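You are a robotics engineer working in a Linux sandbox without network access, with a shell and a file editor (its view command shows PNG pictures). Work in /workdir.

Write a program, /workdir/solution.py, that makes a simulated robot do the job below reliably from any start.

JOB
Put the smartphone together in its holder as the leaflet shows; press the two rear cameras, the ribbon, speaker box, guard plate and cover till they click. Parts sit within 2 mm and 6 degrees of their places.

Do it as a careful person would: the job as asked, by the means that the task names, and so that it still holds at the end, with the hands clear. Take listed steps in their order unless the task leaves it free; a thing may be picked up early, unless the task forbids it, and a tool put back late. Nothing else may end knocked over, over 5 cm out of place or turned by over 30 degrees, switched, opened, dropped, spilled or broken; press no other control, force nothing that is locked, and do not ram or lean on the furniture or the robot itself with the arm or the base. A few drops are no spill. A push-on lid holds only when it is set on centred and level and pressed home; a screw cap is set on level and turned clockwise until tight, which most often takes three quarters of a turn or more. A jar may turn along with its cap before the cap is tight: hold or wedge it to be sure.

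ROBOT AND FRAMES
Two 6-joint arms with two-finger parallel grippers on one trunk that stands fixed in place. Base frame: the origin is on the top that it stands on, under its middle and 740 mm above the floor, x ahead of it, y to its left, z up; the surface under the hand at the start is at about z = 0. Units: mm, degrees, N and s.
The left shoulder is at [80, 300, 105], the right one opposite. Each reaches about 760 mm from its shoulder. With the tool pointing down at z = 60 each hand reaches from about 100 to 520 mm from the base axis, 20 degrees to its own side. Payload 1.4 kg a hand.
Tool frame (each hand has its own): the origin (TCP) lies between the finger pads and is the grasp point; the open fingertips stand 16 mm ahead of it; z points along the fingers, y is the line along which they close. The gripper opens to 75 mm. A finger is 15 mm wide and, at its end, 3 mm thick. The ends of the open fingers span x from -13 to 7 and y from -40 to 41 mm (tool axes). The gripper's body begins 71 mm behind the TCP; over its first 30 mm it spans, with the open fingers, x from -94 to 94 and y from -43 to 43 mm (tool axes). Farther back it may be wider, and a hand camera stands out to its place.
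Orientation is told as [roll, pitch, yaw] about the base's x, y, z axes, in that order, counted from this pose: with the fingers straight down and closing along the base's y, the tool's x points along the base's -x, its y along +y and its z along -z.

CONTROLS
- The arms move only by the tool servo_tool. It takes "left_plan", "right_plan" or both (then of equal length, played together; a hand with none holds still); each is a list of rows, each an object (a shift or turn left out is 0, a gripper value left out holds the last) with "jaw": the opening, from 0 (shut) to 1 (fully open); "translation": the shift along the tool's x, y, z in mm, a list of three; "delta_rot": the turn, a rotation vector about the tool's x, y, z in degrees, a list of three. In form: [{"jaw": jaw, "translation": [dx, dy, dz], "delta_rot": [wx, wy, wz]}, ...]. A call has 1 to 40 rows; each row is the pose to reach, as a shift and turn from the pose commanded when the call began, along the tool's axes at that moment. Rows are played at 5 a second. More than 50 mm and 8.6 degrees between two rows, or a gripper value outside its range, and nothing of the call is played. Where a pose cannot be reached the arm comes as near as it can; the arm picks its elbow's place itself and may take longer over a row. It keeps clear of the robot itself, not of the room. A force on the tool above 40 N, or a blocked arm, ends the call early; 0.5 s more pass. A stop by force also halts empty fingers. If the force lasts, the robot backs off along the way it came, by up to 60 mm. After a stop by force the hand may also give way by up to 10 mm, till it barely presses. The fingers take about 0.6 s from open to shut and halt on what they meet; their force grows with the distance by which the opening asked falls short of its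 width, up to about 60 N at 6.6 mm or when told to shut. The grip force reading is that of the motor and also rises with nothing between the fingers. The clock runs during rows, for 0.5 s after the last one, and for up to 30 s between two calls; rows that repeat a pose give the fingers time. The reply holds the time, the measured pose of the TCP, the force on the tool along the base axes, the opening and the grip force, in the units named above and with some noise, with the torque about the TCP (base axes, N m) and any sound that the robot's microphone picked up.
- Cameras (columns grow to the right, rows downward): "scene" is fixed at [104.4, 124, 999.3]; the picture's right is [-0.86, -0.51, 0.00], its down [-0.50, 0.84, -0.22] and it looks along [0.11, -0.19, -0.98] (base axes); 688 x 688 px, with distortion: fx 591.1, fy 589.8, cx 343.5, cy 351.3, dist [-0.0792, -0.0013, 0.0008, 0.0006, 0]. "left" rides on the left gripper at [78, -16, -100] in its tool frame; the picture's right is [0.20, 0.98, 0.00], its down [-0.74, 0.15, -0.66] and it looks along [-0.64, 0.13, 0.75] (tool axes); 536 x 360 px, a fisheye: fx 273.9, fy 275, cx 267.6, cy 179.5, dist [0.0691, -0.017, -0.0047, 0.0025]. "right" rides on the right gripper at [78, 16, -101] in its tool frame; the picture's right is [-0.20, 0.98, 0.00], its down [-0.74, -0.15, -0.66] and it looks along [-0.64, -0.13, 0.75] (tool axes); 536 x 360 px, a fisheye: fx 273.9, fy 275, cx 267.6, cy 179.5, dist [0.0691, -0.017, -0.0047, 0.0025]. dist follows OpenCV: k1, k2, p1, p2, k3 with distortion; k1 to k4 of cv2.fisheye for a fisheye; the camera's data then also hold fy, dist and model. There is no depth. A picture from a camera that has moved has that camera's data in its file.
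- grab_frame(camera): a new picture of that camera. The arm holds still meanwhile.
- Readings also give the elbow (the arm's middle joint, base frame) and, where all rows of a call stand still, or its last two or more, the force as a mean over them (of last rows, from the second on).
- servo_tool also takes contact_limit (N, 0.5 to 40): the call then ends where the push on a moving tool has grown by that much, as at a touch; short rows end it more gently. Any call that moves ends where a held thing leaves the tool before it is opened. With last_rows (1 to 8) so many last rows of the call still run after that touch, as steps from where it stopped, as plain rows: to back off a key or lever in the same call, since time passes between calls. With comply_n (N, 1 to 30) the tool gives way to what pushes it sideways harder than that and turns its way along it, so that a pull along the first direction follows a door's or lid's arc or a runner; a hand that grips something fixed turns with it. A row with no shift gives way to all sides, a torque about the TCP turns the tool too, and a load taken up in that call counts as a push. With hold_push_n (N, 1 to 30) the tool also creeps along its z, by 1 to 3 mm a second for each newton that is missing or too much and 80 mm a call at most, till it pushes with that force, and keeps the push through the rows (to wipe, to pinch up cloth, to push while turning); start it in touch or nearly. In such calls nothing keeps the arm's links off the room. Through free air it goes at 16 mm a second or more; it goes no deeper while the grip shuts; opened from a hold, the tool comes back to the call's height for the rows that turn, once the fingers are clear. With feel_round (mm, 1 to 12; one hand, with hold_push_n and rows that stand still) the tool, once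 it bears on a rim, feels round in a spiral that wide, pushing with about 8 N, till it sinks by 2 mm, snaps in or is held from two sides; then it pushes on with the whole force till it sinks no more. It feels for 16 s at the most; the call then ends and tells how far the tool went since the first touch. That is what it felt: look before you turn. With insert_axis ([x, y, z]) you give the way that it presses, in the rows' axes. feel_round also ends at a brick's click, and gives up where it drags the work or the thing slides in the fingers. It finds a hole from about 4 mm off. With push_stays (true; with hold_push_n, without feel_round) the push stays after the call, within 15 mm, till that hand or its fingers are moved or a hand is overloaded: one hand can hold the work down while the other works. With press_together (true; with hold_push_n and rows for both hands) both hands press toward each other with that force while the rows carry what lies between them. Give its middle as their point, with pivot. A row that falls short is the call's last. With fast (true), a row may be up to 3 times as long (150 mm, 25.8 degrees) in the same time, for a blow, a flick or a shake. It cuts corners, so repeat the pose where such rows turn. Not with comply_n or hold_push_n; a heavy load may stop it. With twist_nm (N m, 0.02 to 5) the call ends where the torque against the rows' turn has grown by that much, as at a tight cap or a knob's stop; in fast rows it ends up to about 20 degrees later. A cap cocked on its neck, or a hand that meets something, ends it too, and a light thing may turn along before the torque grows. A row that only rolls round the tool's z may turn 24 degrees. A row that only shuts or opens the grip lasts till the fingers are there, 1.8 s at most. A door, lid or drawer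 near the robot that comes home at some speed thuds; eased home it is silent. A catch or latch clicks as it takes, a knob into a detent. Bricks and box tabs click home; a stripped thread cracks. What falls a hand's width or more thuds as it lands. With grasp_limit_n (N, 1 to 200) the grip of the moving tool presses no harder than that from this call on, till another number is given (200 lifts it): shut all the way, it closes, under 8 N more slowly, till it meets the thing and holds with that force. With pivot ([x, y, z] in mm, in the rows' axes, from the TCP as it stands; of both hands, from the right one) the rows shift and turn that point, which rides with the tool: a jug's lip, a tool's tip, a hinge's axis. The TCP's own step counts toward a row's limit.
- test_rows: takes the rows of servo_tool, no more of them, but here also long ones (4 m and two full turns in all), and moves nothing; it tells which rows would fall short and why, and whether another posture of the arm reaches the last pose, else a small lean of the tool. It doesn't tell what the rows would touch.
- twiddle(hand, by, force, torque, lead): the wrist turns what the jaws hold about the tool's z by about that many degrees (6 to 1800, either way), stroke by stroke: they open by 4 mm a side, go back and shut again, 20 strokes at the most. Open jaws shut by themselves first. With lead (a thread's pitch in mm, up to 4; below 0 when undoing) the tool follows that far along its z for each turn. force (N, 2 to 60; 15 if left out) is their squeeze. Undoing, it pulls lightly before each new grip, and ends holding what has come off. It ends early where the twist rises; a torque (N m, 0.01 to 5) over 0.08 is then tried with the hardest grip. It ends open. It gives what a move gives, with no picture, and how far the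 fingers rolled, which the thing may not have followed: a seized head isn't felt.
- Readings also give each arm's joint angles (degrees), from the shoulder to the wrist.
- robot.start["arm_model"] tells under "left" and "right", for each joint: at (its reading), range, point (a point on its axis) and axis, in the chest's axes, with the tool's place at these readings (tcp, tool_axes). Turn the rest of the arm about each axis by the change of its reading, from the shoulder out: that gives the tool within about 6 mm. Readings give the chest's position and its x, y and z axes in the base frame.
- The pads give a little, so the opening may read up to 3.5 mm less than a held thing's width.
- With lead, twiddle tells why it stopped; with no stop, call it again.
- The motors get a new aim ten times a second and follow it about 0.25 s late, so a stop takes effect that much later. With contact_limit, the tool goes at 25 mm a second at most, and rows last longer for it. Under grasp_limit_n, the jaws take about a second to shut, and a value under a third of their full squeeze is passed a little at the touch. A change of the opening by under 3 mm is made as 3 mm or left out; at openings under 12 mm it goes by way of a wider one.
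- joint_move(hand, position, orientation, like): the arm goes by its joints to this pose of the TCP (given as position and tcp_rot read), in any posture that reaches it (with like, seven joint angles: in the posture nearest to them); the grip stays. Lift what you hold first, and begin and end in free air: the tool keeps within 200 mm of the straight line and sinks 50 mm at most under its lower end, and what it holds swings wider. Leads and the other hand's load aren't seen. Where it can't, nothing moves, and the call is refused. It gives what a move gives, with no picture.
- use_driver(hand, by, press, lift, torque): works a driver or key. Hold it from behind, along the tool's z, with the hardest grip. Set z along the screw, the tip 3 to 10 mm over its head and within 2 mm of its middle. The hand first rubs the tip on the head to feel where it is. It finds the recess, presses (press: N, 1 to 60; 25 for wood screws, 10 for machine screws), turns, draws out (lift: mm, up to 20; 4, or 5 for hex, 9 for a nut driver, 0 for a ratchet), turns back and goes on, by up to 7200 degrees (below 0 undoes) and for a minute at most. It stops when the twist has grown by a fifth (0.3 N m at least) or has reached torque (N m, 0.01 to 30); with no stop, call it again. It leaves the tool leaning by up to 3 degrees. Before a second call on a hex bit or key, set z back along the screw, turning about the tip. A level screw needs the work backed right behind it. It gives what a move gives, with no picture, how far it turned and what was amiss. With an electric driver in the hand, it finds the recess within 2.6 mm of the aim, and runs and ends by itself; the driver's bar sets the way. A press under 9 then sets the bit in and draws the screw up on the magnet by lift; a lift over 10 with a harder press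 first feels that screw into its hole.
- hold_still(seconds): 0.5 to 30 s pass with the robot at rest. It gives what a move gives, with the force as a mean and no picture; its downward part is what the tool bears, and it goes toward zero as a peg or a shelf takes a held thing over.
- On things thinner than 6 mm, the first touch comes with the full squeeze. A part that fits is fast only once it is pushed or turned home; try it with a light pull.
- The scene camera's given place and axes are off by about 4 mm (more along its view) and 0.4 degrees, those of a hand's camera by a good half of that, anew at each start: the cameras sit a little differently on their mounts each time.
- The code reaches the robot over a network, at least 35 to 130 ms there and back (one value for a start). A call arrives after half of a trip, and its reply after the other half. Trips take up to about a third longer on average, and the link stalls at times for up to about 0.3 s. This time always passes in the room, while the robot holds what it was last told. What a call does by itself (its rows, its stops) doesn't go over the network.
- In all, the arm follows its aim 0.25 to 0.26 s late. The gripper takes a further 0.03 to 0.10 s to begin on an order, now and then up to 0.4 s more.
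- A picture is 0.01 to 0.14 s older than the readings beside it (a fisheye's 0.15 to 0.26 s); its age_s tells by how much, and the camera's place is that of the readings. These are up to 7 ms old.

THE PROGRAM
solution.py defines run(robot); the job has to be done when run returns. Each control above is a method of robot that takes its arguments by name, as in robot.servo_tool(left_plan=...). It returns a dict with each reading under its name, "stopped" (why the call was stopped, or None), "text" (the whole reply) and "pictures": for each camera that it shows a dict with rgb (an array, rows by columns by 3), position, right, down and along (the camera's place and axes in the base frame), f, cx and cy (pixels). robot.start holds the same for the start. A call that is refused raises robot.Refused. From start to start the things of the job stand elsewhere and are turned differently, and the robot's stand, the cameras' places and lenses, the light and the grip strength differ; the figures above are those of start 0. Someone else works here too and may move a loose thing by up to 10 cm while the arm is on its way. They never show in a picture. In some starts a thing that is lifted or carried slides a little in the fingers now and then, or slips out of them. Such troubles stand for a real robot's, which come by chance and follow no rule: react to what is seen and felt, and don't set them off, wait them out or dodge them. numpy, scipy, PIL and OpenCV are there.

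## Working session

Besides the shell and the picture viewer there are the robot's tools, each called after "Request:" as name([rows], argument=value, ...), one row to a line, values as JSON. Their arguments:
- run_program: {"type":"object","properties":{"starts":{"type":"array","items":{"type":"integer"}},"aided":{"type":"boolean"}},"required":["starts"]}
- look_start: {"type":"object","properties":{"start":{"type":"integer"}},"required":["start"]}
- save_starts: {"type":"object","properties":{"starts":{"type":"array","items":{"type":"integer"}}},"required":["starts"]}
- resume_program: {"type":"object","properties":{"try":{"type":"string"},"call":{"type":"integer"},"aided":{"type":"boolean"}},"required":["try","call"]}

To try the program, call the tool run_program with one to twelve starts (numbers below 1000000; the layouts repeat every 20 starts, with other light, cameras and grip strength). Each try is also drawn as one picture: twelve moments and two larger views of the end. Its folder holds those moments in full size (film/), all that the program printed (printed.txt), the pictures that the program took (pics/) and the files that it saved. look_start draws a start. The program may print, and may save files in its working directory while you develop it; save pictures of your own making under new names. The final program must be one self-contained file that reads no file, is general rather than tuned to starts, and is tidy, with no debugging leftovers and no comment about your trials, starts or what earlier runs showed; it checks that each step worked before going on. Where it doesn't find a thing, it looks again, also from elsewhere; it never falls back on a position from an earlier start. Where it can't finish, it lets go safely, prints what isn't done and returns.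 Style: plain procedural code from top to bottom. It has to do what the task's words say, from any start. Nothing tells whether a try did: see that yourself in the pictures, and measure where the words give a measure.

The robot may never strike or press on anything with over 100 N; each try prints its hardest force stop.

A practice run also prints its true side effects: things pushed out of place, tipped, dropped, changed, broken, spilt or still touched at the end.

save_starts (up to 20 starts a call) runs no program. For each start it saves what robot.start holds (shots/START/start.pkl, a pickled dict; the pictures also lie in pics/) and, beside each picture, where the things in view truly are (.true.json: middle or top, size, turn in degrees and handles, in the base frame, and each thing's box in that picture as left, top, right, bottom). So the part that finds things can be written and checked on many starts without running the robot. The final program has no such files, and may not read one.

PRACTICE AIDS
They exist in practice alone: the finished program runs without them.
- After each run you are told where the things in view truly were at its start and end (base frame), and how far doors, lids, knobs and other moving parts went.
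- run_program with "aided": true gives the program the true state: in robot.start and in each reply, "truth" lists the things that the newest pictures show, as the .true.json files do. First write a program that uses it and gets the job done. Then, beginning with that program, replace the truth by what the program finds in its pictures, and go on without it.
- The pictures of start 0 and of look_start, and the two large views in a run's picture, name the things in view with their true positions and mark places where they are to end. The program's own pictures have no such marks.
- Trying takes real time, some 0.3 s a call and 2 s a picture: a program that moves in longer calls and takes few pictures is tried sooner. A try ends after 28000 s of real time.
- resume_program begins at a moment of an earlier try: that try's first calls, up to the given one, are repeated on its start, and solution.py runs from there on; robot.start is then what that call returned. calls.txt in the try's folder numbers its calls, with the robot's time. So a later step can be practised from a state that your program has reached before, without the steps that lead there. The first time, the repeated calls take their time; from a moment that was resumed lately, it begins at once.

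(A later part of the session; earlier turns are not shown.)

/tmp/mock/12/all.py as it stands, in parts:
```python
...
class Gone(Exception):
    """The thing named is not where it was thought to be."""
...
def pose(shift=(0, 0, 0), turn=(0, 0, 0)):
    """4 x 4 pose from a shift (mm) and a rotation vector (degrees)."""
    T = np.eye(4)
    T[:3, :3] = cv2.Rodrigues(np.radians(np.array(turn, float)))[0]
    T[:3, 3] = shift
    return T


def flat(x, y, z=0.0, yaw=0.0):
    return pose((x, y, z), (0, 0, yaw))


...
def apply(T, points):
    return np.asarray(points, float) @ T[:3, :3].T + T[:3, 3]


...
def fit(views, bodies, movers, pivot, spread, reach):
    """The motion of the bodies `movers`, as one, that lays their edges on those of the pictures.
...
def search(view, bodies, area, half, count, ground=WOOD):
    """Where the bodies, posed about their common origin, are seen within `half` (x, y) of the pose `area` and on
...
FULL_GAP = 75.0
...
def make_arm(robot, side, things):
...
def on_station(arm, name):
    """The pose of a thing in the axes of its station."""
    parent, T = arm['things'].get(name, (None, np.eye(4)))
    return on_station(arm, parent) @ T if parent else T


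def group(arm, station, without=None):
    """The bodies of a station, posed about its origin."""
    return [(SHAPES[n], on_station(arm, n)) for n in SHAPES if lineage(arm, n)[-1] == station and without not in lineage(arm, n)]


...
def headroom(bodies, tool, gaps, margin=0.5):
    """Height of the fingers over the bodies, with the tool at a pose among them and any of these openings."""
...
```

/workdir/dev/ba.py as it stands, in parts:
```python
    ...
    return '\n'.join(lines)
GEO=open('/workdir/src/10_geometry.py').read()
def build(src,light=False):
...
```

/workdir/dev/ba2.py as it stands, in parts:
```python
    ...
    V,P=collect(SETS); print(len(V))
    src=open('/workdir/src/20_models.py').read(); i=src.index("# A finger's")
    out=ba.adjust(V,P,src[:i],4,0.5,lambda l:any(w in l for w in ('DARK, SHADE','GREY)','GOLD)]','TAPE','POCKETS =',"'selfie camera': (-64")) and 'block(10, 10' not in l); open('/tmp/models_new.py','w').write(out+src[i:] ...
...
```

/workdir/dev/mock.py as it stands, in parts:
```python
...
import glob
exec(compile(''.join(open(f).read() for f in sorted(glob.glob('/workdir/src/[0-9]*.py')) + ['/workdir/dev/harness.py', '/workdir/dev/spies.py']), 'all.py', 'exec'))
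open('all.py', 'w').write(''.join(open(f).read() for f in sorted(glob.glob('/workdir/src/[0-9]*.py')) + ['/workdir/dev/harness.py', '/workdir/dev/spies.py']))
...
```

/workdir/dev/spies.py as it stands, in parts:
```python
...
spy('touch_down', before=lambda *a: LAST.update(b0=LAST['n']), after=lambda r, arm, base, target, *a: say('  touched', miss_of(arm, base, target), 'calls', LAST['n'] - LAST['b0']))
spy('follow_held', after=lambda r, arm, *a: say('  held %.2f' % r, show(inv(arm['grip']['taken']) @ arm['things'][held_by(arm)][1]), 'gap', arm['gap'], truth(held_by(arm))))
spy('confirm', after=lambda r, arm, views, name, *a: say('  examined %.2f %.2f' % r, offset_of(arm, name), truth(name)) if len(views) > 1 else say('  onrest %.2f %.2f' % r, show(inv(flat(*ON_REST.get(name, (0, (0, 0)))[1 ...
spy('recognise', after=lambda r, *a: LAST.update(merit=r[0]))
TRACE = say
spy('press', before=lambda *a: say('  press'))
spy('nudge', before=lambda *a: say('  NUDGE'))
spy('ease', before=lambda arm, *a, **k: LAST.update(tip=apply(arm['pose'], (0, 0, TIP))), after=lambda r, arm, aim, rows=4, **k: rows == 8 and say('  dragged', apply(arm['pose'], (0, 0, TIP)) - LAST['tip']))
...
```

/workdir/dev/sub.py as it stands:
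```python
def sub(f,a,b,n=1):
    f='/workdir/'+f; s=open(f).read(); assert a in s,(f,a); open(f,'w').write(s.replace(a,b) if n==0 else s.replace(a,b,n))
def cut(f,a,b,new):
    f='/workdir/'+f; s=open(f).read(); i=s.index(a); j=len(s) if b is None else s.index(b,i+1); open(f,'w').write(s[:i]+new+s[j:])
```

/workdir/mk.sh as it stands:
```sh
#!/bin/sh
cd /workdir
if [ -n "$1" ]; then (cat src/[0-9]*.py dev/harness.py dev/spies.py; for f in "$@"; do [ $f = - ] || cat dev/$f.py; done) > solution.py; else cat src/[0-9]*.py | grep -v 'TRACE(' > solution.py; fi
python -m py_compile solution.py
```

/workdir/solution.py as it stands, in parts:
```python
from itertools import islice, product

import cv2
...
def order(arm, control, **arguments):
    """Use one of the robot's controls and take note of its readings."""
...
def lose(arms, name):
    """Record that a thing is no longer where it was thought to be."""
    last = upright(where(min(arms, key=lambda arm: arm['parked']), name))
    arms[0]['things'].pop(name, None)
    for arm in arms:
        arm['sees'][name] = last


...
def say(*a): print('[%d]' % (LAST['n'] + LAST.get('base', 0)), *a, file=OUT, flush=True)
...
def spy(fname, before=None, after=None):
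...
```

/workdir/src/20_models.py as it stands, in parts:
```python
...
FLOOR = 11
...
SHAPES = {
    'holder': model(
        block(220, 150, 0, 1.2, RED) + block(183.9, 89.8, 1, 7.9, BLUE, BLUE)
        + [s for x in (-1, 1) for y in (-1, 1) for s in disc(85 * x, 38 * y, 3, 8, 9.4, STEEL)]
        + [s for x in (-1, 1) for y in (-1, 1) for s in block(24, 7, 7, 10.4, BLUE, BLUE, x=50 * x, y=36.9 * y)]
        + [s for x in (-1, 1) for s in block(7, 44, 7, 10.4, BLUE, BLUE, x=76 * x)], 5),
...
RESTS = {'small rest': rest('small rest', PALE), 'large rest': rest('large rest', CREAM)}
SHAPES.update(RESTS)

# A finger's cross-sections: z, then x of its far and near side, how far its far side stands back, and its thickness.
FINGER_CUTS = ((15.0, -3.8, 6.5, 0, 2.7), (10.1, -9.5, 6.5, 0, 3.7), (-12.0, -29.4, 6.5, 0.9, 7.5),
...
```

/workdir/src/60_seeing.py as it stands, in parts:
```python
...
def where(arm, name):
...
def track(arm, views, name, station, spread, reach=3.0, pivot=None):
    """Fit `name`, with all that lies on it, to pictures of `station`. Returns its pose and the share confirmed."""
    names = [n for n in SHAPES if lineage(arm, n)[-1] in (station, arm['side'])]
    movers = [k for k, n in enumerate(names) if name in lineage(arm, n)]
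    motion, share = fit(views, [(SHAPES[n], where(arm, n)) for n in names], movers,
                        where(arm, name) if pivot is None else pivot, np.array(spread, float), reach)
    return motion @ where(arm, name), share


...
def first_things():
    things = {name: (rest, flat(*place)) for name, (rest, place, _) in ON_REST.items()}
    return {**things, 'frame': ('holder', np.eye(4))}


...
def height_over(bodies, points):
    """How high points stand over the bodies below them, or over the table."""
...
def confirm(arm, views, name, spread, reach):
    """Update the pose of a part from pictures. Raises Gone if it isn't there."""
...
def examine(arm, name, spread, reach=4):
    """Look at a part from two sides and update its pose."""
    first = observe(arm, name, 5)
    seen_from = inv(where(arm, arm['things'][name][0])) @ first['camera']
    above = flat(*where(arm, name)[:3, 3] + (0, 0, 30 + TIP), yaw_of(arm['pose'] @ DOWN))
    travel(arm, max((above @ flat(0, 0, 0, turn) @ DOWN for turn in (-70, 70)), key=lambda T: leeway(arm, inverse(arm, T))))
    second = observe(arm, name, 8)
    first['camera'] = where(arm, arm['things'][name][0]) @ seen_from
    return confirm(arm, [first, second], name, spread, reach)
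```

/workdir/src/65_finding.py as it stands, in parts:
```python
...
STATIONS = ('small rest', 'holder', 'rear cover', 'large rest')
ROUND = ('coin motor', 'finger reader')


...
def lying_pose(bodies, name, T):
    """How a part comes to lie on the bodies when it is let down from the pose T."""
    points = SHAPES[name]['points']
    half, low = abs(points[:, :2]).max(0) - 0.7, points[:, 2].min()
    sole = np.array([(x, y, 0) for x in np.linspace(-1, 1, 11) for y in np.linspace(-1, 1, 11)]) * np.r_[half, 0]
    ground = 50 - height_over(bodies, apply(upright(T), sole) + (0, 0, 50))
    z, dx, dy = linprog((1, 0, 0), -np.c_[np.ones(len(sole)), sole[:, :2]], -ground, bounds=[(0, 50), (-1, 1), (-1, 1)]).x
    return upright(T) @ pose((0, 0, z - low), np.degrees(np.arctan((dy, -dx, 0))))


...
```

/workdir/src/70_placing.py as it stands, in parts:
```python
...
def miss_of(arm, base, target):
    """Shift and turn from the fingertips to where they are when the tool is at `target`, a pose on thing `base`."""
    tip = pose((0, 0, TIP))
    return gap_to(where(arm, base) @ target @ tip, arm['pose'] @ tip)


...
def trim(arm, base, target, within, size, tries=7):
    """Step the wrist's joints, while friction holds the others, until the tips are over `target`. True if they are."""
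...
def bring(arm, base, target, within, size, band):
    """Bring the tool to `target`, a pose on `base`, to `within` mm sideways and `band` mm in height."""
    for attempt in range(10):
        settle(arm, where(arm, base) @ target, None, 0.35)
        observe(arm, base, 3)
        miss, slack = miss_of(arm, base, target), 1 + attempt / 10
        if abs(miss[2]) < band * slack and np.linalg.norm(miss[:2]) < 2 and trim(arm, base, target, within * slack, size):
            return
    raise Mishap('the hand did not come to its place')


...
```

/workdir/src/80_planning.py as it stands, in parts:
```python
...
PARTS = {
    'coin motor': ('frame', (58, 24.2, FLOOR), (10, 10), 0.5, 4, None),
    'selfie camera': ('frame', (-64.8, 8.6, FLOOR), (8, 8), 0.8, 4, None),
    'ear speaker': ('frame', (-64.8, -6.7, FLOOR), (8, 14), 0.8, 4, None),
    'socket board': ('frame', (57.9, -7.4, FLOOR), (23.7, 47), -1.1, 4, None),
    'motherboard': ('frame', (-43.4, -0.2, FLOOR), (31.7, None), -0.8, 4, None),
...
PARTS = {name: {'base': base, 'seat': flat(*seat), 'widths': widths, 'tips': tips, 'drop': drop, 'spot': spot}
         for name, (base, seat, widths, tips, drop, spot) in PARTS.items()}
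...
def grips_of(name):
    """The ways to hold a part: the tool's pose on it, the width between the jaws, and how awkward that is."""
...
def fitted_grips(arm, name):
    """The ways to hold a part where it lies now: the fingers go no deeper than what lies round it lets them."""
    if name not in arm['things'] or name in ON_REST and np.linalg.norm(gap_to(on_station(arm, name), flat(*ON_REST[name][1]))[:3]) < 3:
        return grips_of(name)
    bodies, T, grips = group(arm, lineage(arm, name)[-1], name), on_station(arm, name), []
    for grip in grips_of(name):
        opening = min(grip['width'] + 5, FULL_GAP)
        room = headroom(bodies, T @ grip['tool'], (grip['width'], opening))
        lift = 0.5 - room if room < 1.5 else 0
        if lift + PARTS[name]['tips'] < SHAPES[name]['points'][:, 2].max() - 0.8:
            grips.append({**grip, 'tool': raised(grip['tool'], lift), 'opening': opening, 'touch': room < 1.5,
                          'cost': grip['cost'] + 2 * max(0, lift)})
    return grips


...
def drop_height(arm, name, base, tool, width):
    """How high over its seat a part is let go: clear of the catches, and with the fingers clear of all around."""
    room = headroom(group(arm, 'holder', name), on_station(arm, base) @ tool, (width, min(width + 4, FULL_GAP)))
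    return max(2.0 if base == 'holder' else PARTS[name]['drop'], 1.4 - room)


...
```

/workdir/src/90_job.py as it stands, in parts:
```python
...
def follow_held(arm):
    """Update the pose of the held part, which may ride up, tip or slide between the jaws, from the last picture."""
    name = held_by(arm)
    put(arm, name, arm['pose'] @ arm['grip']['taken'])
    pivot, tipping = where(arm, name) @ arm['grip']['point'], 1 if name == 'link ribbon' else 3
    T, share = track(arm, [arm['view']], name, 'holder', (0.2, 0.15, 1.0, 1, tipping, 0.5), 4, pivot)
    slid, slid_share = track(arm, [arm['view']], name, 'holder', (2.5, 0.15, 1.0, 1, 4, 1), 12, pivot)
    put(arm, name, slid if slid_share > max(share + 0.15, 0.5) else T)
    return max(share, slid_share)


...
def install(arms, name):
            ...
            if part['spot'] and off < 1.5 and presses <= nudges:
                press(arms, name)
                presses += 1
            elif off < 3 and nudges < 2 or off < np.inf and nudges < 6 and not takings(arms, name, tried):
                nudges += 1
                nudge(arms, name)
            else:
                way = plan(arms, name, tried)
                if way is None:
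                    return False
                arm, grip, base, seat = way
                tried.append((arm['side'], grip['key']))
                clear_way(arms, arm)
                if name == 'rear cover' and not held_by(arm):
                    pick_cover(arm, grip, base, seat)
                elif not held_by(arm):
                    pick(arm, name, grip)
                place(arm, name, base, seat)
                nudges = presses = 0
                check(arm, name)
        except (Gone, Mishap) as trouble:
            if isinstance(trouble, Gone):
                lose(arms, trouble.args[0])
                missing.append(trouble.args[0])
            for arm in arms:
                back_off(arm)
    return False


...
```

```bash
cd /workdir && python - <<'E'
import re
for run,parts in (('601',['speaker box']),('603',['motherboard','link ribbon','rear cover'])):
    blocks=re.split(r'(?m)^(?=\[\d+\] ==)',open(f'runs/036_start{run}/trace.txt').read())
    for b in blocks:
        L=b.strip().split('\n')
        if any(p in L[0] for p in parts):
            out=[]
            for l in L:
                if 'onrest' in l or 'LOST' in l or 'snap' in l or 'sight' in l: continue
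                l=re.sub(r'\s+',' ',l.replace('array',''))
                l=re.sub(r"\{'name.*?'centre': (\[.*?\]).*?'yaw': (.*?), 'tilt': (.*?),.*",r'TRUE \1 \2 \3',l)
                out.append(l[:200])
            print(run,len(out)); print('\n'.join(out[:26]+['...']+out[-3:]))
E
```

```text
601 11
[501] == speaker box
[501] plan right (180, 0, 0) frame 
[509] brought [ 0.21 -0.57 0.34 -0.11 -0.06 0.2 ] calls 2
[511] grasp gap 41.9 15.6 TRUE tilt 0 z [11.0, 13.0] yaw 2.0
[514] DROPPED at [ 324.3 -172.5 65.7]
[514] !! place Gone('speaker box')
[522] examined 0.98 0.73 [109.11 20.83 -9.43 1.23 1.81 2.08] TRUE tilt 0 z [4.0, 6.0] yaw 1.0
[522] spot speaker box [ 325. -175. 0.] 1.73 ('large rest', ([-83.28, 19.25, 3.06, 0.69, 0.33, -1.13]), ([ 326. , -211.3 , 3.06, 0.8 , -0.25, -86.95])) TRUE [324.0, -211.0, 5.0] -89.0 0
[522] NO PLAN
[522] FAILED speaker box
[522] truth TRUE [324.0, -211.0, 5.0] -89.0 0
...
[522] NO PLAN
[522] FAILED speaker box
[522] truth TRUE [324.0, -211.0, 5.0] -89.0 0
603 155
[160] == motherboard
[160] plan left (90, -3, 0) frame 
[172] brought [ 0.48 0.18 -0.11 -0.11 -0.27 -1.98] calls 6
[174] grasp gap 30.8 15.7 TRUE tilt 0 z [11.0, 14.0] yaw 33.0
[177] DROPPED at [292.2 116.2 63.4]
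[177] !! place Gone('motherboard')
[185] examined 0.92 0.43 [-252.09 5.73 -0.73 1.12 -0.25 29.88] TRUE tilt 0 z [4.0, 7.0] yaw 30.0
[185] spot motherboard [294. 117. 0.] 1.17 ('small rest', ([-13.49, 72.79, 4.61, 0.22, -0.57, -0.34]), ([275.23, 145.69, 4.97, -1.03, -2.76, -55.96])) TRUE [280.0, 152.0, 5.0] -60.0 0
[185] plan left (0, 9, -12) frame touch
[191] touched [-0.12 1.01 -1.54 -0.03 0.12 0.01] calls 2
[193] grasp gap 60.5 12.5 TRUE tilt 0 z [4.0, 7.0] yaw 31.0
[194] >> stopped in row 1 (left hand): the held thing left the tool; the commanded pose is now the measured one
[194] !! play Gone('motherboard')
[202] examined 0.96 0.43 [-251.72 4.64 -0.52 1.04 -0.13 30.96] TRUE tilt 0 z [4.0, 7.0] yaw 31.0
[202] spot motherboard [275. 143. 0.] 1.30 ('small rest', ([-13.9 , 71.99, 4.69, 0.18, -0.32, 0.74]), ([274.18, 145.25, 5.18, -1.02, -2.59, -54.89])) TRUE [279.0, 152.0, 5.0] -59.0 0
[202] plan right (180, 9, -12) frame touch
[212] touched [ 0.09 0.72 -1.02 0.08 -0.05 0.06] calls 4
[214] grasp gap 60.5 15.5 TRUE tilt 0 z [4.0, 7.0] yaw 31.0
[215] >> stopped in row 5 (right hand): the held thing left the tool; the commanded pose is now the measured one
[215] !! play Gone('motherboard')
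[225] examined 0.95 0.49 [-250.95 11.19 -0.92 1.62 -0.79 30.76] TRUE tilt 0 z [4.0, 7.0] yaw 31.0
[225] spot motherboard [278. 150. 0.] 1.30 ('small rest', ([-13.43, 71.3 , 4.33, 0.2 , -1.27, 0.35]), ([280.76, 144.94, 4.88, -1.04, -3.49, -55.07])) TRUE [278.0, 151.0, 5.0] -59.0 0
[225] plan left (0, 9, -12) frame touch
[231] touched [ 0.69 -0.56 -1.07 -0.02 -0.3 0.28] calls 2
[233] grasp gap 60.8 8.2 TRUE tilt 1 z [4.0, 8.0] yaw 32.0
[234] >> stopped in row 6 (left hand): the held thing left the tool; the commanded pose is now the measured one
...
[642] !! play Gone('motherboard')
[644] FAILED motherboard
[644] truth TRUE [277.0, 149.0, 5.0] -55.0 0
603 128
[803] == link ribbon
[803] plan right (0, 42, 0) frame 
[815] brought [ 0.18 0.37 0.23 0.06 -0.07 0.67] calls 8
[817] grasp gap 10.1 28.6 TRUE tilt 3 z [9.0, 12.0] yaw -10.0
[822] DROPPED at [ 273. -197.6 45.1]
[822] !! settle Gone('link ribbon')
[826] spot link ribbon [ 274. -153. 0.] 1.04 False TRUE [286.0, -144.0, 17.0] -78.0 180
[828] spot link ribbon [ 189. -401. 10.] 0.00 False TRUE [286.0, -144.0, 17.0] -78.0 180
[830] spot link ribbon [ 349. -153.] 0.30 False TRUE [286.0, -144.0, 17.0] -78.0 180
[836] examined 0.70 0.40 [-4.53 12.54 0.22 -3.61 1.16 12.22] TRUE tilt 180 z [16.0, 19.0] yaw 12.0
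[836] spot link ribbon [274. -78.] 1.19 ('holder', ([ 4.31, -7.38, 14.77, -3.6 , 1.16, 12.26]), ([ 283.72, -153.65, 21.28, -3.44, 1.47, -73.63])) TRUE [286.0, -144.0, 17.0] -78.0 180
[836] plan right (180, -42, 0) frame 
[842] brought [ 0.02 -0.2 -0.13 0.01 0.16 -0.01] calls 2
[844] grasp gap 10.1 15.0 TRUE tilt 180 z [16.0, 19.0] yaw 14.0
[849] held 0.86 [-0.26 0.83 1.56 0.11 -0.2 1.45] gap 10.1 TRUE tilt 176 z [24.0, 30.0] yaw 2.0
[855] brought [ 0.19 0.17 -0.7 0.12 -0.12 -0.1 ] calls 6
[855] held 0.91 [-0.25 0.79 1.52 0.12 -0.19 1.38] gap 10.1 TRUE tilt 177 z [18.0, 24.0] yaw 0.0
[861] examined 0.73 0.37 [-1.66 0.22 0.71 -0.12 0.05 -0.09] TRUE tilt 180 z [16.0, 19.0] yaw 0.0
[861] NUDGE
[867] touched [-0.72 0.83 -1.12 0.07 -0.01 -0.42] calls 2
[869] dragged [ -4.74 -10.1 0.43]
[875] !! confirm Gone('link ribbon')
[883] examined 0.55 0.42 [ 7.66 -5.56 2.41 -0.02 0.47 -0.4 ] TRUE tilt 180 z [16.0, 19.0] yaw 0.0
[883] spot link ribbon [ 272. -152. 0.] 1.16 ('holder', ([ 16.55, -25.6 , 16.95, -0.01, 0.46, -0.36]), ([ 266.41, -167.08, 23.77, -0.93, -1.9 , -86.2 ])) TRUE [269.0, -156.0, 17.0] -90.0 180
[883] plan right (180, -42, 0) frame touch
[889] touched [ 0.42 0.44 -0.9 -0.23 -0.11 0.23] calls 2
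...
[1304] examined 0.67 0.39 [ 1.87 0.74 0.02 -0.3 0.13 -0.18] TRUE tilt 180 z [16.0, 19.0] yaw 0.0
[1304] FAILED link ribbon
[1304] truth TRUE [274.0, -152.0, 17.0] -90.0 180
603 104
[1442] == rear cover
[1442] plan right (180, 0, 0) frame 
[1452] brought [ 0.08 0.1 -0.46 0.05 0.04 -0.09] calls 4
[1454] grasp gap 68.2 13.1 TRUE tilt 0 z [0.0, 9.0] yaw 174.0
[1456] >> stopped in row 17 (right hand): the held thing left the tool; the commanded pose is now the measured one
[1456] !! play Gone('rear cover')
[1460] spot rear cover [ 314. -142. 0.] [ 325.96 -142.33 0. 0. 0. 156.21]
[1460] plan right (180, 20, 0) frame 
[1468] brought [ 0.63 -0.38 0.04 0.28 -0.01 0.1 ] calls 2
[1470] grasp gap 68.2 13.9 TRUE tilt 11 z [0.0, 39.0] yaw 247.0
[1472] DROPPED at [ 311.6 -133.9 39.1]
[1472] !! pick Gone('rear cover')
[1476] spot rear cover [ 325. -142. 0.] [ 326.24 -142.71 0. 0. 0. 155.85]
[1476] plan right (180, -20, 0) frame 
[1490] brought [-0.66 -0.18 -0.31 0.05 -0.13 -0.67] calls 8
[1492] grasp gap 68.2 18.1 TRUE tilt 11 z [0.0, 40.0] yaw 248.0
[1497] held 0.90 [ 0.11 -0.1 0.35 -0.52 -0.34 -0.3 ] gap 68.2 TRUE tilt 0 z [24.0, 33.0] yaw 0.0
[1507] brought [ 0.37 -0.15 0.88 -0.1 -0.2 0.04] calls 10
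[1507] held 0.87 [ 0.08 -0.1 0.4 -0.8 -0.33 -0.27] gap 68.2 TRUE tilt 0 z [17.0, 27.0] yaw 0.0
[1513] examined 0.79 0.47 [-0.22 0.13 1.02 0.01 -0.05 -0. ] TRUE tilt 0 z [13.0, 21.0] yaw 0.0
[1513] press
[1519] touched [-0.68 0.04 -0.44 -0.04 0.33 0.04] calls 2
[1530] examined 0.85 0.52 [-0.31 0.12 1. -0.14 -0.15 -0.07] TRUE tilt 0 z [13.0, 21.0] yaw 0.0
[1530] NUDGE
[1536] touched [ 0.6 0.52 -0.57 -0.1 0.09 0.15] calls 2
[1538] dragged [-0.53 -2.96 0.4 ]
...
[1901] examined 0.82 0.52 [-0.17 0.04 1. -0.03 -0.15 -0.05] TRUE tilt 0 z [13.0, 21.0] yaw 0.0
[1901] FAILED rear cover
[1901] truth TRUE [293.0, -141.0, 17.0] -90.0 0
```

```bash
cd /workdir && python - <<'E'
import re,glob
for part in ('finger reader','coin motor'):
  print(part)
  for d in sorted(glob.glob('runs/03[36]_*')):
    blocks=re.split(r'(?m)^(?=\[\d+\] ==)',open(d+'/trace.txt').read())
    for b in blocks:
        L=b.strip().split('\n')
        if part in L[0] and '==' in L[0]:
            o=[]
            for l in L:
                if 'plan' in l: o.append(re.sub(r'.*plan ','',l).replace(' frame','').replace('guard plate',''))
                m=re.search(r'(grasp|held|examined).*TRUE tilt (\S+) z .* yaw (\S+)',l)
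                if m: o.append('%s t%s y%s'%(m[1][:2],m[2],m[3]))
                if 'brought' in l: o.append('b'+str([float(x) for x in re.search(r'\[([^\]]*)\] calls',l)[1].split()]).replace(' ','')[:-1]+']')
                if 'NUDGE' in l: o.append('NUDGE')
            if part[0]=='f' or re.search(r'y-?([3-9]|\d\d)',' '.join(o)): print(d[-7:],' '.join(o)[:230])
E
```

```text
finger reader
tart302 left (0, 0, 0)   b[0.12,0.71,-0.12,-0.1,0.07,0.16] gr t0 y-17.0 he t1 y0.0 b[0.21,-0.07,-0.61,-0.24,0.05,0.12] he t1 y0.0 ex t0 y0.0
tart303 right (180, 0, 0)   b[-0.3,0.62,0.39,0.22,0.2,0.03] gr t0 y30.0 he t1 y0.0 b[-0.22,-0.26,-0.02,-0.1,-0.25,-0.03] he t1 y0.0 ex t0 y0.0
tart304 left (0, 0, 0)   b[0.13,-0.04,0.15,-0.07,-0.03,0.76] gr t3 y7.0 he t3 y1.0 b[-0.16,0.21,-0.28,-0.05,0.14,0.09] he t3 y0.0 ex t0 y0.0
tart305 right (180, 0, 0)   b[-0.12,-0.36,-0.21,-0.11,-0.07,1.15] gr t4 y-20.0 he t4 y1.0 b[-0.21,-0.32,-0.47,-0.14,0.0,0.08] he t4 y0.0 ex t0 y3.0
tart306 right (180, 0, 0)   b[0.02,0.66,-0.38,0.52,0.52,0.36] gr t0 y31.0 he t0 y31.0 b[-0.23,-0.07,0.27,0.11,0.36,0.77] he t0 y31.0
tart307 right (90, 0, 0)   b[-0.68,0.34,0.05,0.14,-0.12,0.68] gr t7 y-8.0 he t6 y1.0 b[0.15,0.02,-0.33,0.09,0.31,0.17] he t6 y1.0 ex t0 y1.0
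tart308 right (90, 0, 0)   b[-0.39,-0.22,0.34,0.03,-0.09,0.11] gr t8 y1.0 he t8 y0.0 b[0.05,-0.27,-0.34,0.02,0.01,-0.29] he t8 y1.0 ex t0 y1.0
tart310 right (180, 0, 0)   b[-0.4,0.9,-0.14,0.0,0.14,-0.1] gr t1 y23.0 he t2 y0.0 b[-0.17,-0.07,0.21,-0.32,0.54,0.43] he t6 y0.0 ex t0 y0.0
tart312 left (90, 0, 0)   b[-0.76,0.09,0.05,-0.07,-0.14,0.54] gr t0 y-8.0 he t1 y1.0 b[0.14,-0.13,-0.03,0.14,-0.07,1.39] he t1 y-1.0 ex t0 y-1.0
tart314 left (90, 0, 0)   b[-0.27,-0.05,-0.31,0.18,0.21,-1.14] gr t4 y5.0 he t3 y-1.0 b[-0.22,0.27,0.69,0.34,-0.0,-0.06] he t4 y-1.0 ex t0 y-1.0
tart317 left (90, 0, 0)   b[0.2,0.09,-0.45,0.08,0.33,-0.04] gr t8 y-22.0 he t7 y1.0 b[-0.18,-0.22,0.71,-0.1,0.32,-0.69] he t7 y0.0 ex t0 y1.0
tart318 left (0, 0, 0)   b[-0.28,0.63,0.34,0.03,-0.07,-0.6] gr t0 y11.0 he t0 y-1.0 b[-0.16,0.22,0.1,0.03,-0.07,-0.31] he t2 y-1.0 ex t0 y0.0
tart600 left (90, 0, 0)   b[0.0,-0.09,-0.27,0.14,-0.06,0.14] gr t2 y-2.0 he t1 y0.0 b[-0.12,-0.09,0.05,-0.1,0.0,-0.14] he t2 y0.0 ex t0 y0.0
tart601 left (90, 0, 0)   b[-0.24,0.07,0.51,-0.23,-0.07,-0.73] gr t7 y-3.0 he t7 y-1.0 b[0.12,0.28,-0.38,-0.11,-0.1,0.13] he t6 y-1.0 ex t0 y-1.0
tart603 right (180, 0, 0)   b[-0.22,0.39,0.46,0.01,0.32,0.96] gr t1 y30.0 he t1 y1.0 b[0.02,-0.07,-0.33,0.01,0.15,1.01] he t2 y0.0 ex t0 y0.0
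tart604 left (0, 0, 0)   b[-0.22,0.2,0.03,0.19,0.16,-0.6] gr t0 y7.0 he t1 y0.0 b[-0.15,-0.23,0.28,-0.03,0.28,-0.05] he t2 y0.0 ex t0 y-1.0
tart605 right (180, 0, 0)   b[-0.45,-0.82,-1.2,0.08,0.07,0.55] gr t1 y-11.0 he t2 y10.0 b[0.04,-0.13,0.14,0.26,0.01,0.3] he t3 y10.0 ex t0 y10.0
tart608 right (90, 0, 0)   b[0.02,0.1,-0.07,0.07,0.3,0.94] gr t0 y1.0 he t1 y1.0 b[-0.02,0.16,-0.25,0.04,0.39,-0.19] he t2 y2.0 ex t0 y2.0
tart610 right (180, 0, 0)   b[-0.27,0.43,0.18,0.17,0.14,-0.78] gr t1 y23.0 he t1 y1.0 b[0.08,-0.2,-0.84,0.15,0.37,0.99] he t7 y0.0 ex t0 y1.0
tart612 left (90, 0, 0)   b[-0.33,0.13,0.01,-0.53,-0.14,-0.43] gr t8 y-8.0 he t8 y0.0 b[0.02,0.01,-0.26,-0.28,0.25,-0.89] he t10 y0.0 ex t0 y0.0
tart614 left (90, 0, 0)   b[-0.35,-0.2,-0.44,0.31,0.08,-0.98] gr t1 y6.0 he t0 y-1.0 b[0.13,0.08,-0.01,0.39,-0.42,0.7] he t1 y-2.0 ex t0 y-2.0
tart617 left (90, 0, 0)   b[-0.11,0.15,0.4,-0.14,0.16,1.69] gr t0 y-22.0 he t0 y5.0 b[0.09,-0.22,0.64,-0.22,0.05,-0.29] he t1 y5.0 ex t0 y5.0
tart618 left (0, 0, 0)   b[-0.1,0.22,0.1,0.22,-0.27,1.42] gr t2 y11.0 he t2 y1.0 b[-0.04,0.19,-0.44,-0.28,-0.15,-0.11] he t8 y2.0 ex t0 y1.0
coin motor
tart302 right (180, 0, 0)  b[0.07,-0.05,0.42,-0.14,-0.01,-1.63] gr t0 y5.0 he t0 y-2.0 b[-0.15,-0.15,0.26,-0.35,-0.36,-0.14] he t1 y-2.0 ex t0 y-2.0
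tart303 right (90, 0, 0)  b[0.04,-0.17,-0.56,0.09,-0.06,0.64] gr t13 y-8.0 he t13 y2.0 b[0.0,-0.02,0.07,0.05,-0.04,0.19] he t13 y3.0 ex t0 y3.0
tart304 right (180, 0, 0)  b[0.23,0.03,-0.2,0.09,-0.17,-0.53] gr t10 y17.0 he t10 y-1.0 b[0.16,0.12,0.25,0.37,0.25,-0.68] he t9 y0.0 ex t0 y6.0
tart305 right (0, 0, 0)  b[0.14,0.56,0.39,-0.04,-0.07,-0.15] gr t3 y-19.0 he t4 y0.0 b[0.02,-0.15,-0.07,-0.28,0.02,-0.01] he t3 y0.0 ex t0 y0.0
tart306 right (90, 0, 0)  b[0.55,-0.05,-0.26,-0.02,-0.01,0.7] gr t0 y-15.0 he t0 y0.0 b[-0.14,-0.04,0.44,-0.07,0.11,0.16] he t2 y1.0 ex t0 y0.0
tart307 right (90, 0, 0)  b[-0.98,0.33,0.31,0.03,-0.0,-0.23] gr t4 y-17.0 he t4 y-1.0 b[0.15,-0.05,0.4,-0.34,-0.18,-0.74] he t4 y0.0 ex t0 y0.0
tart308 right (0, 0, 0)  b[0.11,0.17,-0.26,-0.02,-0.05,1.32] gr t5 y3.0 he t5 y1.0 b[-0.02,-0.21,-0.12,-0.18,0.16,-0.42] he t5 y2.0 ex t0 y2.0
tart310 right (0, 0, 0)  b[-0.16,-0.49,0.01,-0.07,-0.03,-1.27] gr t6 y-31.0 he t6 y-1.0 b[0.01,-0.11,-0.01,-0.04,0.07,-0.06] he t6 y-1.0 ex t0 y-1.0
tart312 right (90, 0, 0)  b[0.66,0.33,0.1,0.16,-0.15,0.61] gr t0 y17.0 he t0 y0.0 b[0.08,-0.15,0.28,-0.49,-0.04,-0.39] he t1 y1.0 ex t0 y1.0
tart314 right (180, 0, 0)  b[0.15,-0.64,0.46,0.17,-0.02,-0.09] gr t3 y-8.0 he t3 y0.0 b[0.15,0.07,-0.46,0.13,-0.27,-0.44] he t2 y0.0 ex t0 y0.0
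tart317 right (90, 0, 0)  b[0.69,0.22,-0.43,0.13,-0.09,0.77] gr t16 y24.0 he t16 y1.0 b[0.01,0.14,0.12,0.09,0.04,0.12] he t16 y1.0 ex t0 y-11.0
tart318 right (90, 0, 0)  b[0.01,0.14,0.52,-0.05,-0.17,-1.05] gr t2 y8.0 he t1 y-2.0 b[-0.03,-0.23,0.46,0.06,-0.11,-0.04] he t1 y-1.0 ex t0 y-1.0
tart603 right (90, 0, 0)  b[-0.32,0.28,0.13,0.47,-0.59,0.23] gr t1 y-10.0 he t2 y0.0 b[-0.28,-0.18,0.48,0.6,-0.12,-0.18] he t1 y0.0 ex t0 y0.0
tart604 right (180, 0, 0)  b[-0.28,0.38,0.42,0.07,0.02,-0.76] gr t0 y17.0 he t0 y-1.0 b[0.17,-0.02,0.23,0.06,0.11,-1.21] he t0 y0.0 ex t0 y1.0
tart605 right (0, 0, 0)  b[-0.37,-0.75,0.04,-0.03,0.12,0.06] gr t5 y-19.0 he t5 y0.0 b[0.01,0.09,0.32,0.54,-0.2,-0.4] he t6 y0.0 ex t0 y7.0
tart607 right (90, 0, 0)  b[-0.3,0.04,-0.14,0.24,0.01,1.26] gr t4 y-17.0 he t4 y1.0 b[-0.18,-0.07,-0.25,0.17,-0.01,0.64] he t4 y1.0 ex t0 y1.0
tart608 right (0, 0, 0)  b[0.13,-0.67,-0.18,-0.53,0.27,0.02] gr t6 y3.0 he t6 y0.0 b[-0.02,0.01,-0.51,-0.06,0.08,1.1] he t5 y-1.0 ex t0 y-1.0
tart610 right (0, 0, 0)  b[0.19,0.47,-0.08,-0.01,-0.12,0.93] gr t4 y-30.0 he t3 y1.0 b[0.11,-0.16,0.14,-0.46,0.07,0.39] he t3 y1.0 ex t0 y1.0
tart612 right (90, 0, 0)  b[0.01,-0.02,0.41,0.16,-0.19,-1.44] gr t7 y16.0 he t8 y-3.0 b[0.12,0.12,0.49,0.06,-0.15,-0.43] he t8 y-2.0 ex t0 y7.0
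tart614 right (180, 0, 0)  b[0.08,0.08,0.36,0.12,-0.12,0.69] gr t0 y-8.0 he t1 y1.0 b[-0.04,-0.11,-0.74,-0.06,-0.17,0.01] he t0 y1.0 ex t0 y1.0
tart617 right (90, 0, 0)  b[0.4,0.21,-0.05,0.37,0.13,-1.26] gr t2 y23.0 he t1 y-2.0 b[0.03,-0.02,-0.15,-0.41,-0.1,-1.24] he t1 y-1.0 ex t0 y-1.0
tart618 right (90, 0, 0)  b[0.67,0.24,-0.34,0.17,0.17,-0.04] gr t5 y8.0 he t4 y0.0 b[0.14,-0.05,-0.4,-0.29,-0.22,-0.43] he t4 y0.0 ex t0 y1.0
```

```bash
cd /workdir && head -c 900 runs/036_start600/calls.txt; echo; sed -n '100,103p' runs/036_start600/calls.txt | cut -c1-400; cat runs/036_start600/pics/$(ls runs/036_start600/pics | grep json | sed -n 20p); echo; grep -A8 "== finger reader" runs/036_start617/trace.txt | cut -c1-120; python - <<'E'
import re,glob
import numpy as np
for part in ('coin motor','finger reader','selfie camera','ear speaker'):
  rows=[]
  for d in sorted(glob.glob('runs/03[1-6]_*')):
    try: s=open(d+'/trace.txt').read()
    except: continue
    for b in re.split(r'(?m)^(?=\[\d+\] ==)',s):
        if ('== '+part) in b.split('\n')[0]:
            z=re.search(r'brought \[([^\]]*)\]',b); t=re.search(r'held .*?\[([^\]]*)\].*TRUE tilt (\d+)',b)
            if z and t: rows.append([float(z[1].split()[2]),float(t[2])]+[float(x) for x in t[1].split()[2:5]])
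  r=np.array(rows); print(part,len(r))
  for lo,hi in ((-2,-0.25),(-0.25,0),(0,0.25),(0.25,2)):
      k=(r[:,0]>=lo)&(r[:,0]<hi); print('  z',lo,hi,k.sum(),np.sort(r[k,1]).astype(int))
  if part=='coin motor': print(r[r[:,1]>5].round(1))
E
```

```text
1 3.4 s servo_tool
2 4.2 s joint_move
3 4.3 s grab_frame
4 7.8 s servo_tool
5 8.7 s joint_move
6 8.8 s grab_frame
7 8.9 s grab_frame
8 12.9 s servo_tool
9 13.0 s grab_frame
10 17.7 s servo_tool
11 18.5 s joint_move
12 18.6 s grab_frame
13 24.2 s servo_tool
14 24.3 s grab_frame
15 30.8 s servo_tool
16 31.6 s joint_move
17 31.7 s grab_frame
18 37.4 s servo_tool
19 37.5 s grab_frame
20 42.7 s servo_tool
21 43.6 s joint_move
22 43.6 s grab_frame
23 46.6 s servo_tool
24 46.7 s grab_frame
25 49.5 s servo_tool
26 49.6 s grab_frame
27 52.5 s servo_tool
28 52.6 s grab_frame
29 55.5 s servo_tool
30 55.6 s grab_frame
31 58.0 s servo_tool
32 58.1 s grab_frame
33 60.6 s servo_tool
34 60.7 s grab_frame
35 63.0 s servo_tool
36 63.1 s grab_frame
37 65.3 s servo_tool
38 68.7 s servo_tool
39 68.8 s grab_frame
40 72.2 s servo_tool
41 72.3 s grab_frame
42 75.4 s servo_tool
43 75.5 s grab_frame
44 77.4 s ser
100 154.5 s grab_frame
101 157.0 s servo_tool
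102 157.1 s grab_frame
103 158.6 s servo_tool
{"position": [239.1, -84.2, 165.4], "right": [0.1836, 0.983, 0.0005], "down": [0.7633, -0.1428, 0.6299], "along": [0.6193, -0.1152, -0.7766], "f": 273.9, "cx": 267.6, "cy": 179.5, "fy": 275.0, "dist": [0.0691, -0.017, -0.0047, 0.0025], "model": "fisheye", "age_s": 0.246}
[530] == finger reader
[530]   plan left (90, 0, 0) guard plate 
[536]   onrest 0.88 0.35 [-0.02  0.08 -0.  ]
[544]   brought [-0.11  0.15  0.4  -0.14  0.16  1.69] calls 8
[546]   grasp gap 11.9 18.3 TRUE tilt 0 z [11.0, 14.0] yaw -22.0
[551]   held 0.93 [ 0.12  0.06  0.01 -0.52 -0.02 -0.  ] gap 11.9 TRUE tilt 0 z [26.0, 29.0] yaw 5.0
[567]   brought [ 0.09 -0.22  0.64 -0.22  0.05 -0.29] calls 16
[567]   held 0.81 [ 0.08  0.05 -0.03 -0.42  0.11 -0.  ] gap 11.9 TRUE tilt 1 z [18.0, 20.0] yaw 5.0
[573]   examined 0.88 0.71 [-0.29  0.01  0.11  0.2  -0.08 -0.  ] TRUE tilt 0 z [16.0, 19.0] yaw 5.0
coin motor 30
  z -2 -0.25 7 [ 0  4  4  4  5 13 16]
  z -0.25 0 7 [ 0  1  3  4  4  6 10]
  z 0 0.25 6 [0 1 2 3 5 6]
  z 0.25 2 10 [0 0 1 1 3 4 4 4 8 8]
[[-0.6 13.   1.6  0.5 -0.1]
 [-0.2 10.   0.6 -0.  -0.2]
 [ 0.   6.   1.1 -0.  -0.3]
 [-0.4 16.   0.3 -0.3 -0.2]
 [ 0.5  8.   0.4 -0.6 -0.2]
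 [-0.2  6.   0.8  0.   0.3]
 [ 0.4  8.   0.8 -2.   0.1]]
finger reader 29
  z -2 -0.25 7 [0 0 1 2 2 3 7]
  z -0.25 0 4 [1 1 2 4]
  z 0 0.25 8 [1 1 1 1 2 3 6 8]
  z 0.25 2 10 [0 0 1 1 1 2 4 5 7 8]
selfie camera 32
  z -2 -0.25 5 [1 1 3 3 6]
  z -0.25 0 10 [0 1 2 2 2 2 3 4 4 4]
  z 0 0.25 6 [1 2 5 6 7 7]
  z 0.25 2 10 [0 0 0 1 1 1 1 3 4 5]
ear speaker 29
  z -2 -0.25 4 [0 2 3 4]
  z -0.25 0 6 [1 1 1 1 2 5]
  z 0 0.25 9 [1 1 1 2 2 2 3 3 4]
  z 0.25 2 10 [ 0  0  1  1  1  1  2  3  5 21]
```

```bash
cd /workdir && python - <<'E'
import sys; sys.path.insert(0,'dev')
from sub import *
sub('src/80_planning.py',"'coin motor': ('frame', (58, 24.2, FLOOR), (10, 10), 0.5, 4, None)","'coin motor': ('frame', (58, 24.2, FLOOR), (10, 10), 0.0, 4, None)")
sub('src/65_finding.py',"ROUND = ('coin motor', 'finger reader')\n","")
sub('src/20_models.py',"SHAPES.update(RESTS)\n","SHAPES.update(RESTS)\nROUND = ('coin motor', 'finger reader')  # no picture tells how these are turned\n")
sub('src/60_seeing.py','''    motion, share = fit(views, [(SHAPES[n], where(arm, n)) for n in names], movers,
                        where(arm, name) if pivot is None else pivot, np.array(spread, float), reach)''','''    motion, share = fit(views, [(SHAPES[n], where(arm, n)) for n in names], movers, where(arm, name) if pivot is None else pivot,
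                        np.r_[spread[:5], 0 if name in ROUND else spread[5]], reach)''')
sub('src/70_placing.py','''        if abs(miss[2]) < band * slack and np.linalg.norm(miss[:2]) < 2 and trim(arm, base, target, within * slack, size):
            return
''','''        if (abs(miss[2]) < band * slack and np.linalg.norm(miss[:2]) < 2 and trim(arm, base, target, within * slack, size)
                and abs(miss_of(arm, base, target)[2]) < band * slack + 0.3):
            return
''')
sub('src/80_planning.py','''    for grip in grips_of(name):
        opening = min(grip['width'] + 5, FULL_GAP)''','''    points = SHAPES[name]['points']
    seems_sunk = np.clip(-np.percentile(height_over(bodies, apply(T, points)), 20), 0, 1.5)
    for grip in grips_of(name):
        opening = min(grip['width'] + 5, FULL_GAP)''')
sub('src/80_planning.py',"if lift + PARTS[name]['tips'] < SHAPES[name]['points'][:, 2].max() - 0.8:","if lift + PARTS[name]['tips'] < points[:, 2].max() + seems_sunk - 0.8:")
sub('src/90_job.py','''                if way is None:
                    return False
''','''                if way is None:
                    raise Gone(name)
''')
E
cat > /tmp/t.py <<'E'
import sys; sys.path.insert(0,'/workdir/dev')
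from lib import *
S=pickle.load(open('/workdir/shots/1/start.pkl','rb'))
class R: start=S
things=first_things(); a=make_arm(R,'right',things)
for g in grips_of('coin motor')[:8]: print(g['key'],round(drop_height(a,'coin motor','frame',PARTS['coin motor']['seat']@g['tool'],10),1))
things['speaker box']=('large rest',pose((-83.28,19.25,3.06),(0.69,0.33,-1.13)))
print([(g['key'][1:],round(g['cost'],1)) for g in fitted_grips(a,'speaker box')][:8])
for n,T in (('motherboard',flat(-13.5,72,4.0)),('motherboard',flat(-13.5,72,4.6))):
    things[n]=('small rest',T); print([(g['key'][1:],round(g['cost'],1)) for g in fitted_grips(a,n)][:12])
E
python /tmp/t.py
```

```text
('coin motor', 0, 0, 0) 5.1
('coin motor', 90, 0, 0) 5.1
('coin motor', 180, 0, 0) 5.1
('coin motor', 270, 0, 0) 5.1
('coin motor', 0, 0, 12) 6.4
('coin motor', 90, 0, 12) 6.4
('coin motor', 180, 0, 12) 6.4
('coin motor', 270, 0, 12) 4.4
[]
[((0, 9, 0), np.float64(7.6)), ((180, 9, 0), np.float64(7.6)), ((0, 9, -12), np.float64(11.7)), ((180, 9, -12), np.float64(11.7))]
[((0, 9, 0), np.float64(6.4)), ((180, 9, 0), np.float64(6.4)), ((0, 9, 12), np.float64(11.0)), ((180, 9, 12), np.float64(11.0)), ((0, 9, -12), np.float64(10.5)), ((180, 9, -12), np.float64(10.5))]
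```

```bash
cd /workdir && python - <<'E'
import sys; sys.path.insert(0,'dev')
from sub import *
sub('src/80_planning.py',"apply(T, points)), 20), 0, 1.5)","apply(T, points * (1, 1, 0))), 20), 0, 1.5)")
E
cat >> /tmp/t.py <<'E'
name='speaker box'; bodies,T=group(a,'large rest',name),on_station(a,name); pts=SHAPES[name]['points']
print(np.percentile(height_over(bodies,apply(T,pts*(1,1,0))),[0,20,50,80]))
for g in grips_of(name)[:8]: print(g['key'],headroom(bodies,T@g['tool'],(g['width'],g['width']+5)))
E
python /tmp/t.py | tail -n 12
```

```text
[((0, 0, 0), np.float64(5.0)), ((90, 0, 0), np.float64(4.6)), ((90, -13, 0), np.float64(7.9)), ((180, 0, 0), np.float64(5.0)), ((270, 0, 0), np.float64(4.6)), ((270, -13, 0), np.float64(7.9)), ((270, 10, 0), np.float64(7.4)), ((180, 0, 12), np.float64(7.0))]
[((0, 9, 0), np.float64(7.6)), ((180, 9, 0), np.float64(7.6)), ((0, 9, -12), np.float64(11.7)), ((180, 9, -12), np.float64(11.7))]
[((0, 9, 0), np.float64(6.4)), ((180, 9, 0), np.float64(6.4)), ((0, 9, 12), np.float64(11.0)), ((180, 9, 12), np.float64(11.0)), ((0, 9, -12), np.float64(10.5)), ((180, 9, -12), np.float64(10.5))]
[-1.26 -1.17 -0.69  3.14]
('speaker box', 0, 0, 0) -2.0023566407471662
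('speaker box', 90, 0, 0) -1.8030173845327226
('speaker box', 90, -13, 0) -1.9588203276216518
('speaker box', 90, 10, 0) -6.067897550485213
('speaker box', 180, 0, 0) -1.994715529581299
('speaker box', 270, 0, 0) -1.8185976775857853
('speaker box', 270, -13, 0) -1.9744006236287532
('speaker box', 270, 10, 0) -1.6987492757325526
```

```bash
cd /workdir && cp -r src dev/src_old6 && python - <<'E'
import sys; sys.path.insert(0,'dev')
from sub import *
sub('src/10_geometry.py','from itertools import islice, product\n','''"""Put the smartphone together in its holder, part by part in the leaflet's order.

The arms' readings are too coarse for the job, so the hands are steered by their own cameras: solid models of the
things are fitted to the edges in each picture, which tells where the fingers stand relative to the work. Each part is
gripped, let go just over its seat, looked at from two sides and, if it has catches, pressed until it is heard to click.
"""
from itertools import islice, product
''')
sub('src/60_seeing.py','''        raise Gone(name)
    return share, like
''','''        raise Gone(name)
''')
sub('src/60_seeing.py','    return confirm(arm, [first, second], name, spread, reach)','    confirm(arm, [first, second], name, spread, reach)')
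sub('src/90_job.py','''    return max(share, slid_share)
''','')
sub('src/90_job.py','''            if isinstance(trouble, Gone):
                lose(arms, trouble.args[0])
                missing.append(trouble.args[0])
''','''            if isinstance(trouble, Gone):
                print(f'Looking for the {trouble} again.')
                lose(arms, trouble.args[0])
                missing.append(trouble.args[0])
            else:
                print(f'Trying the {name} again: {trouble}')
''')
sub('dev/spies.py',"say('  held %.2f' % r,","say('  held %.2f' % LAST['share'],")
sub('dev/spies.py',"say('  examined %.2f %.2f' % r,","say('  examined %.2f %.2f' % (LAST['share'], LAST['like']),")
sub('dev/spies.py',"say('  onrest %.2f %.2f' % r,","say('  onrest %.2f %.2f' % (LAST['share'], LAST['like']),")
sub('dev/spies.py',"TRACE = say\n","TRACE = say\nspy('track', after=lambda r, *a, **k: LAST.update(share=r[1])); spy('likeness', after=lambda r, *a, **k: LAST.update(like=r))\n")
E
./mk.sh; python -m pyflakes solution.py 2>&1 | head; python - <<'E'
import ast,re,collections
s=open('/workdir/solution.py').read(); t=ast.parse(s)
names=[n.name for n in t.body if isinstance(n,(ast.FunctionDef,ast.ClassDef))]+[x.id for n in t.body if isinstance(n,ast.Assign) for tg in n.targets for x in ast.walk(tg) if isinstance(x,ast.Name)]+[a.name for n in t.body if isinstance(n,ast.ImportFrom) for a in n.names]
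print('unused',[n for n in set(names) if len(re.findall(r'\b%s\b'%n,s))<2])
for f in t.body:
    if isinstance(f,ast.FunctionDef):
        st={x.id for x in ast.walk(f) if isinstance(x,ast.Name) and isinstance(x.ctx,ast.Store)}|{a.arg for a in f.args.args}; ld={x.id for x in ast.walk(f) if isinstance(x,ast.Name) and isinstance(x.ctx,ast.Load)}
        if st-ld-{'_'}: print(f.name,st-ld-{'_'})
print(len(s.split('\n')),sorted(collections.Counter(len(l) for l in s.split('\n') if len(l)>128).items()))
E
(timeout 280 python dev/mock.py 1 only:coin,speaker,reader slip:speaker > /tmp/m2.txt 2>&1 & timeout 280 python dev/mock.py 13 only:selfie,cover slip:selfie > /tmp/m4.txt 2>&1; wait); tail -n 4 /tmp/m2.txt; tail -n 4 /tmp/m4.txt
```

```text
python3.13: No module named pyflakes
unused ['run']
1531 [(129, 2), (131, 2), (134, 2), (135, 1), (137, 1)]
   mock: landed ear speaker [324.27 151.53   4.    -0.    -0.   -90.93]
Looking for the ear speaker again.
The phone is put together.
real s 52 cpu 52 calls 109 sim 133.000000000001
   mock: landed selfie camera [ 256.22 -165.59    0.      0.      0.    -81.98]
Looking for the selfie camera again.
The phone is put together.
real s 50 cpu 51 calls 96 sim 117.60000000000113
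```

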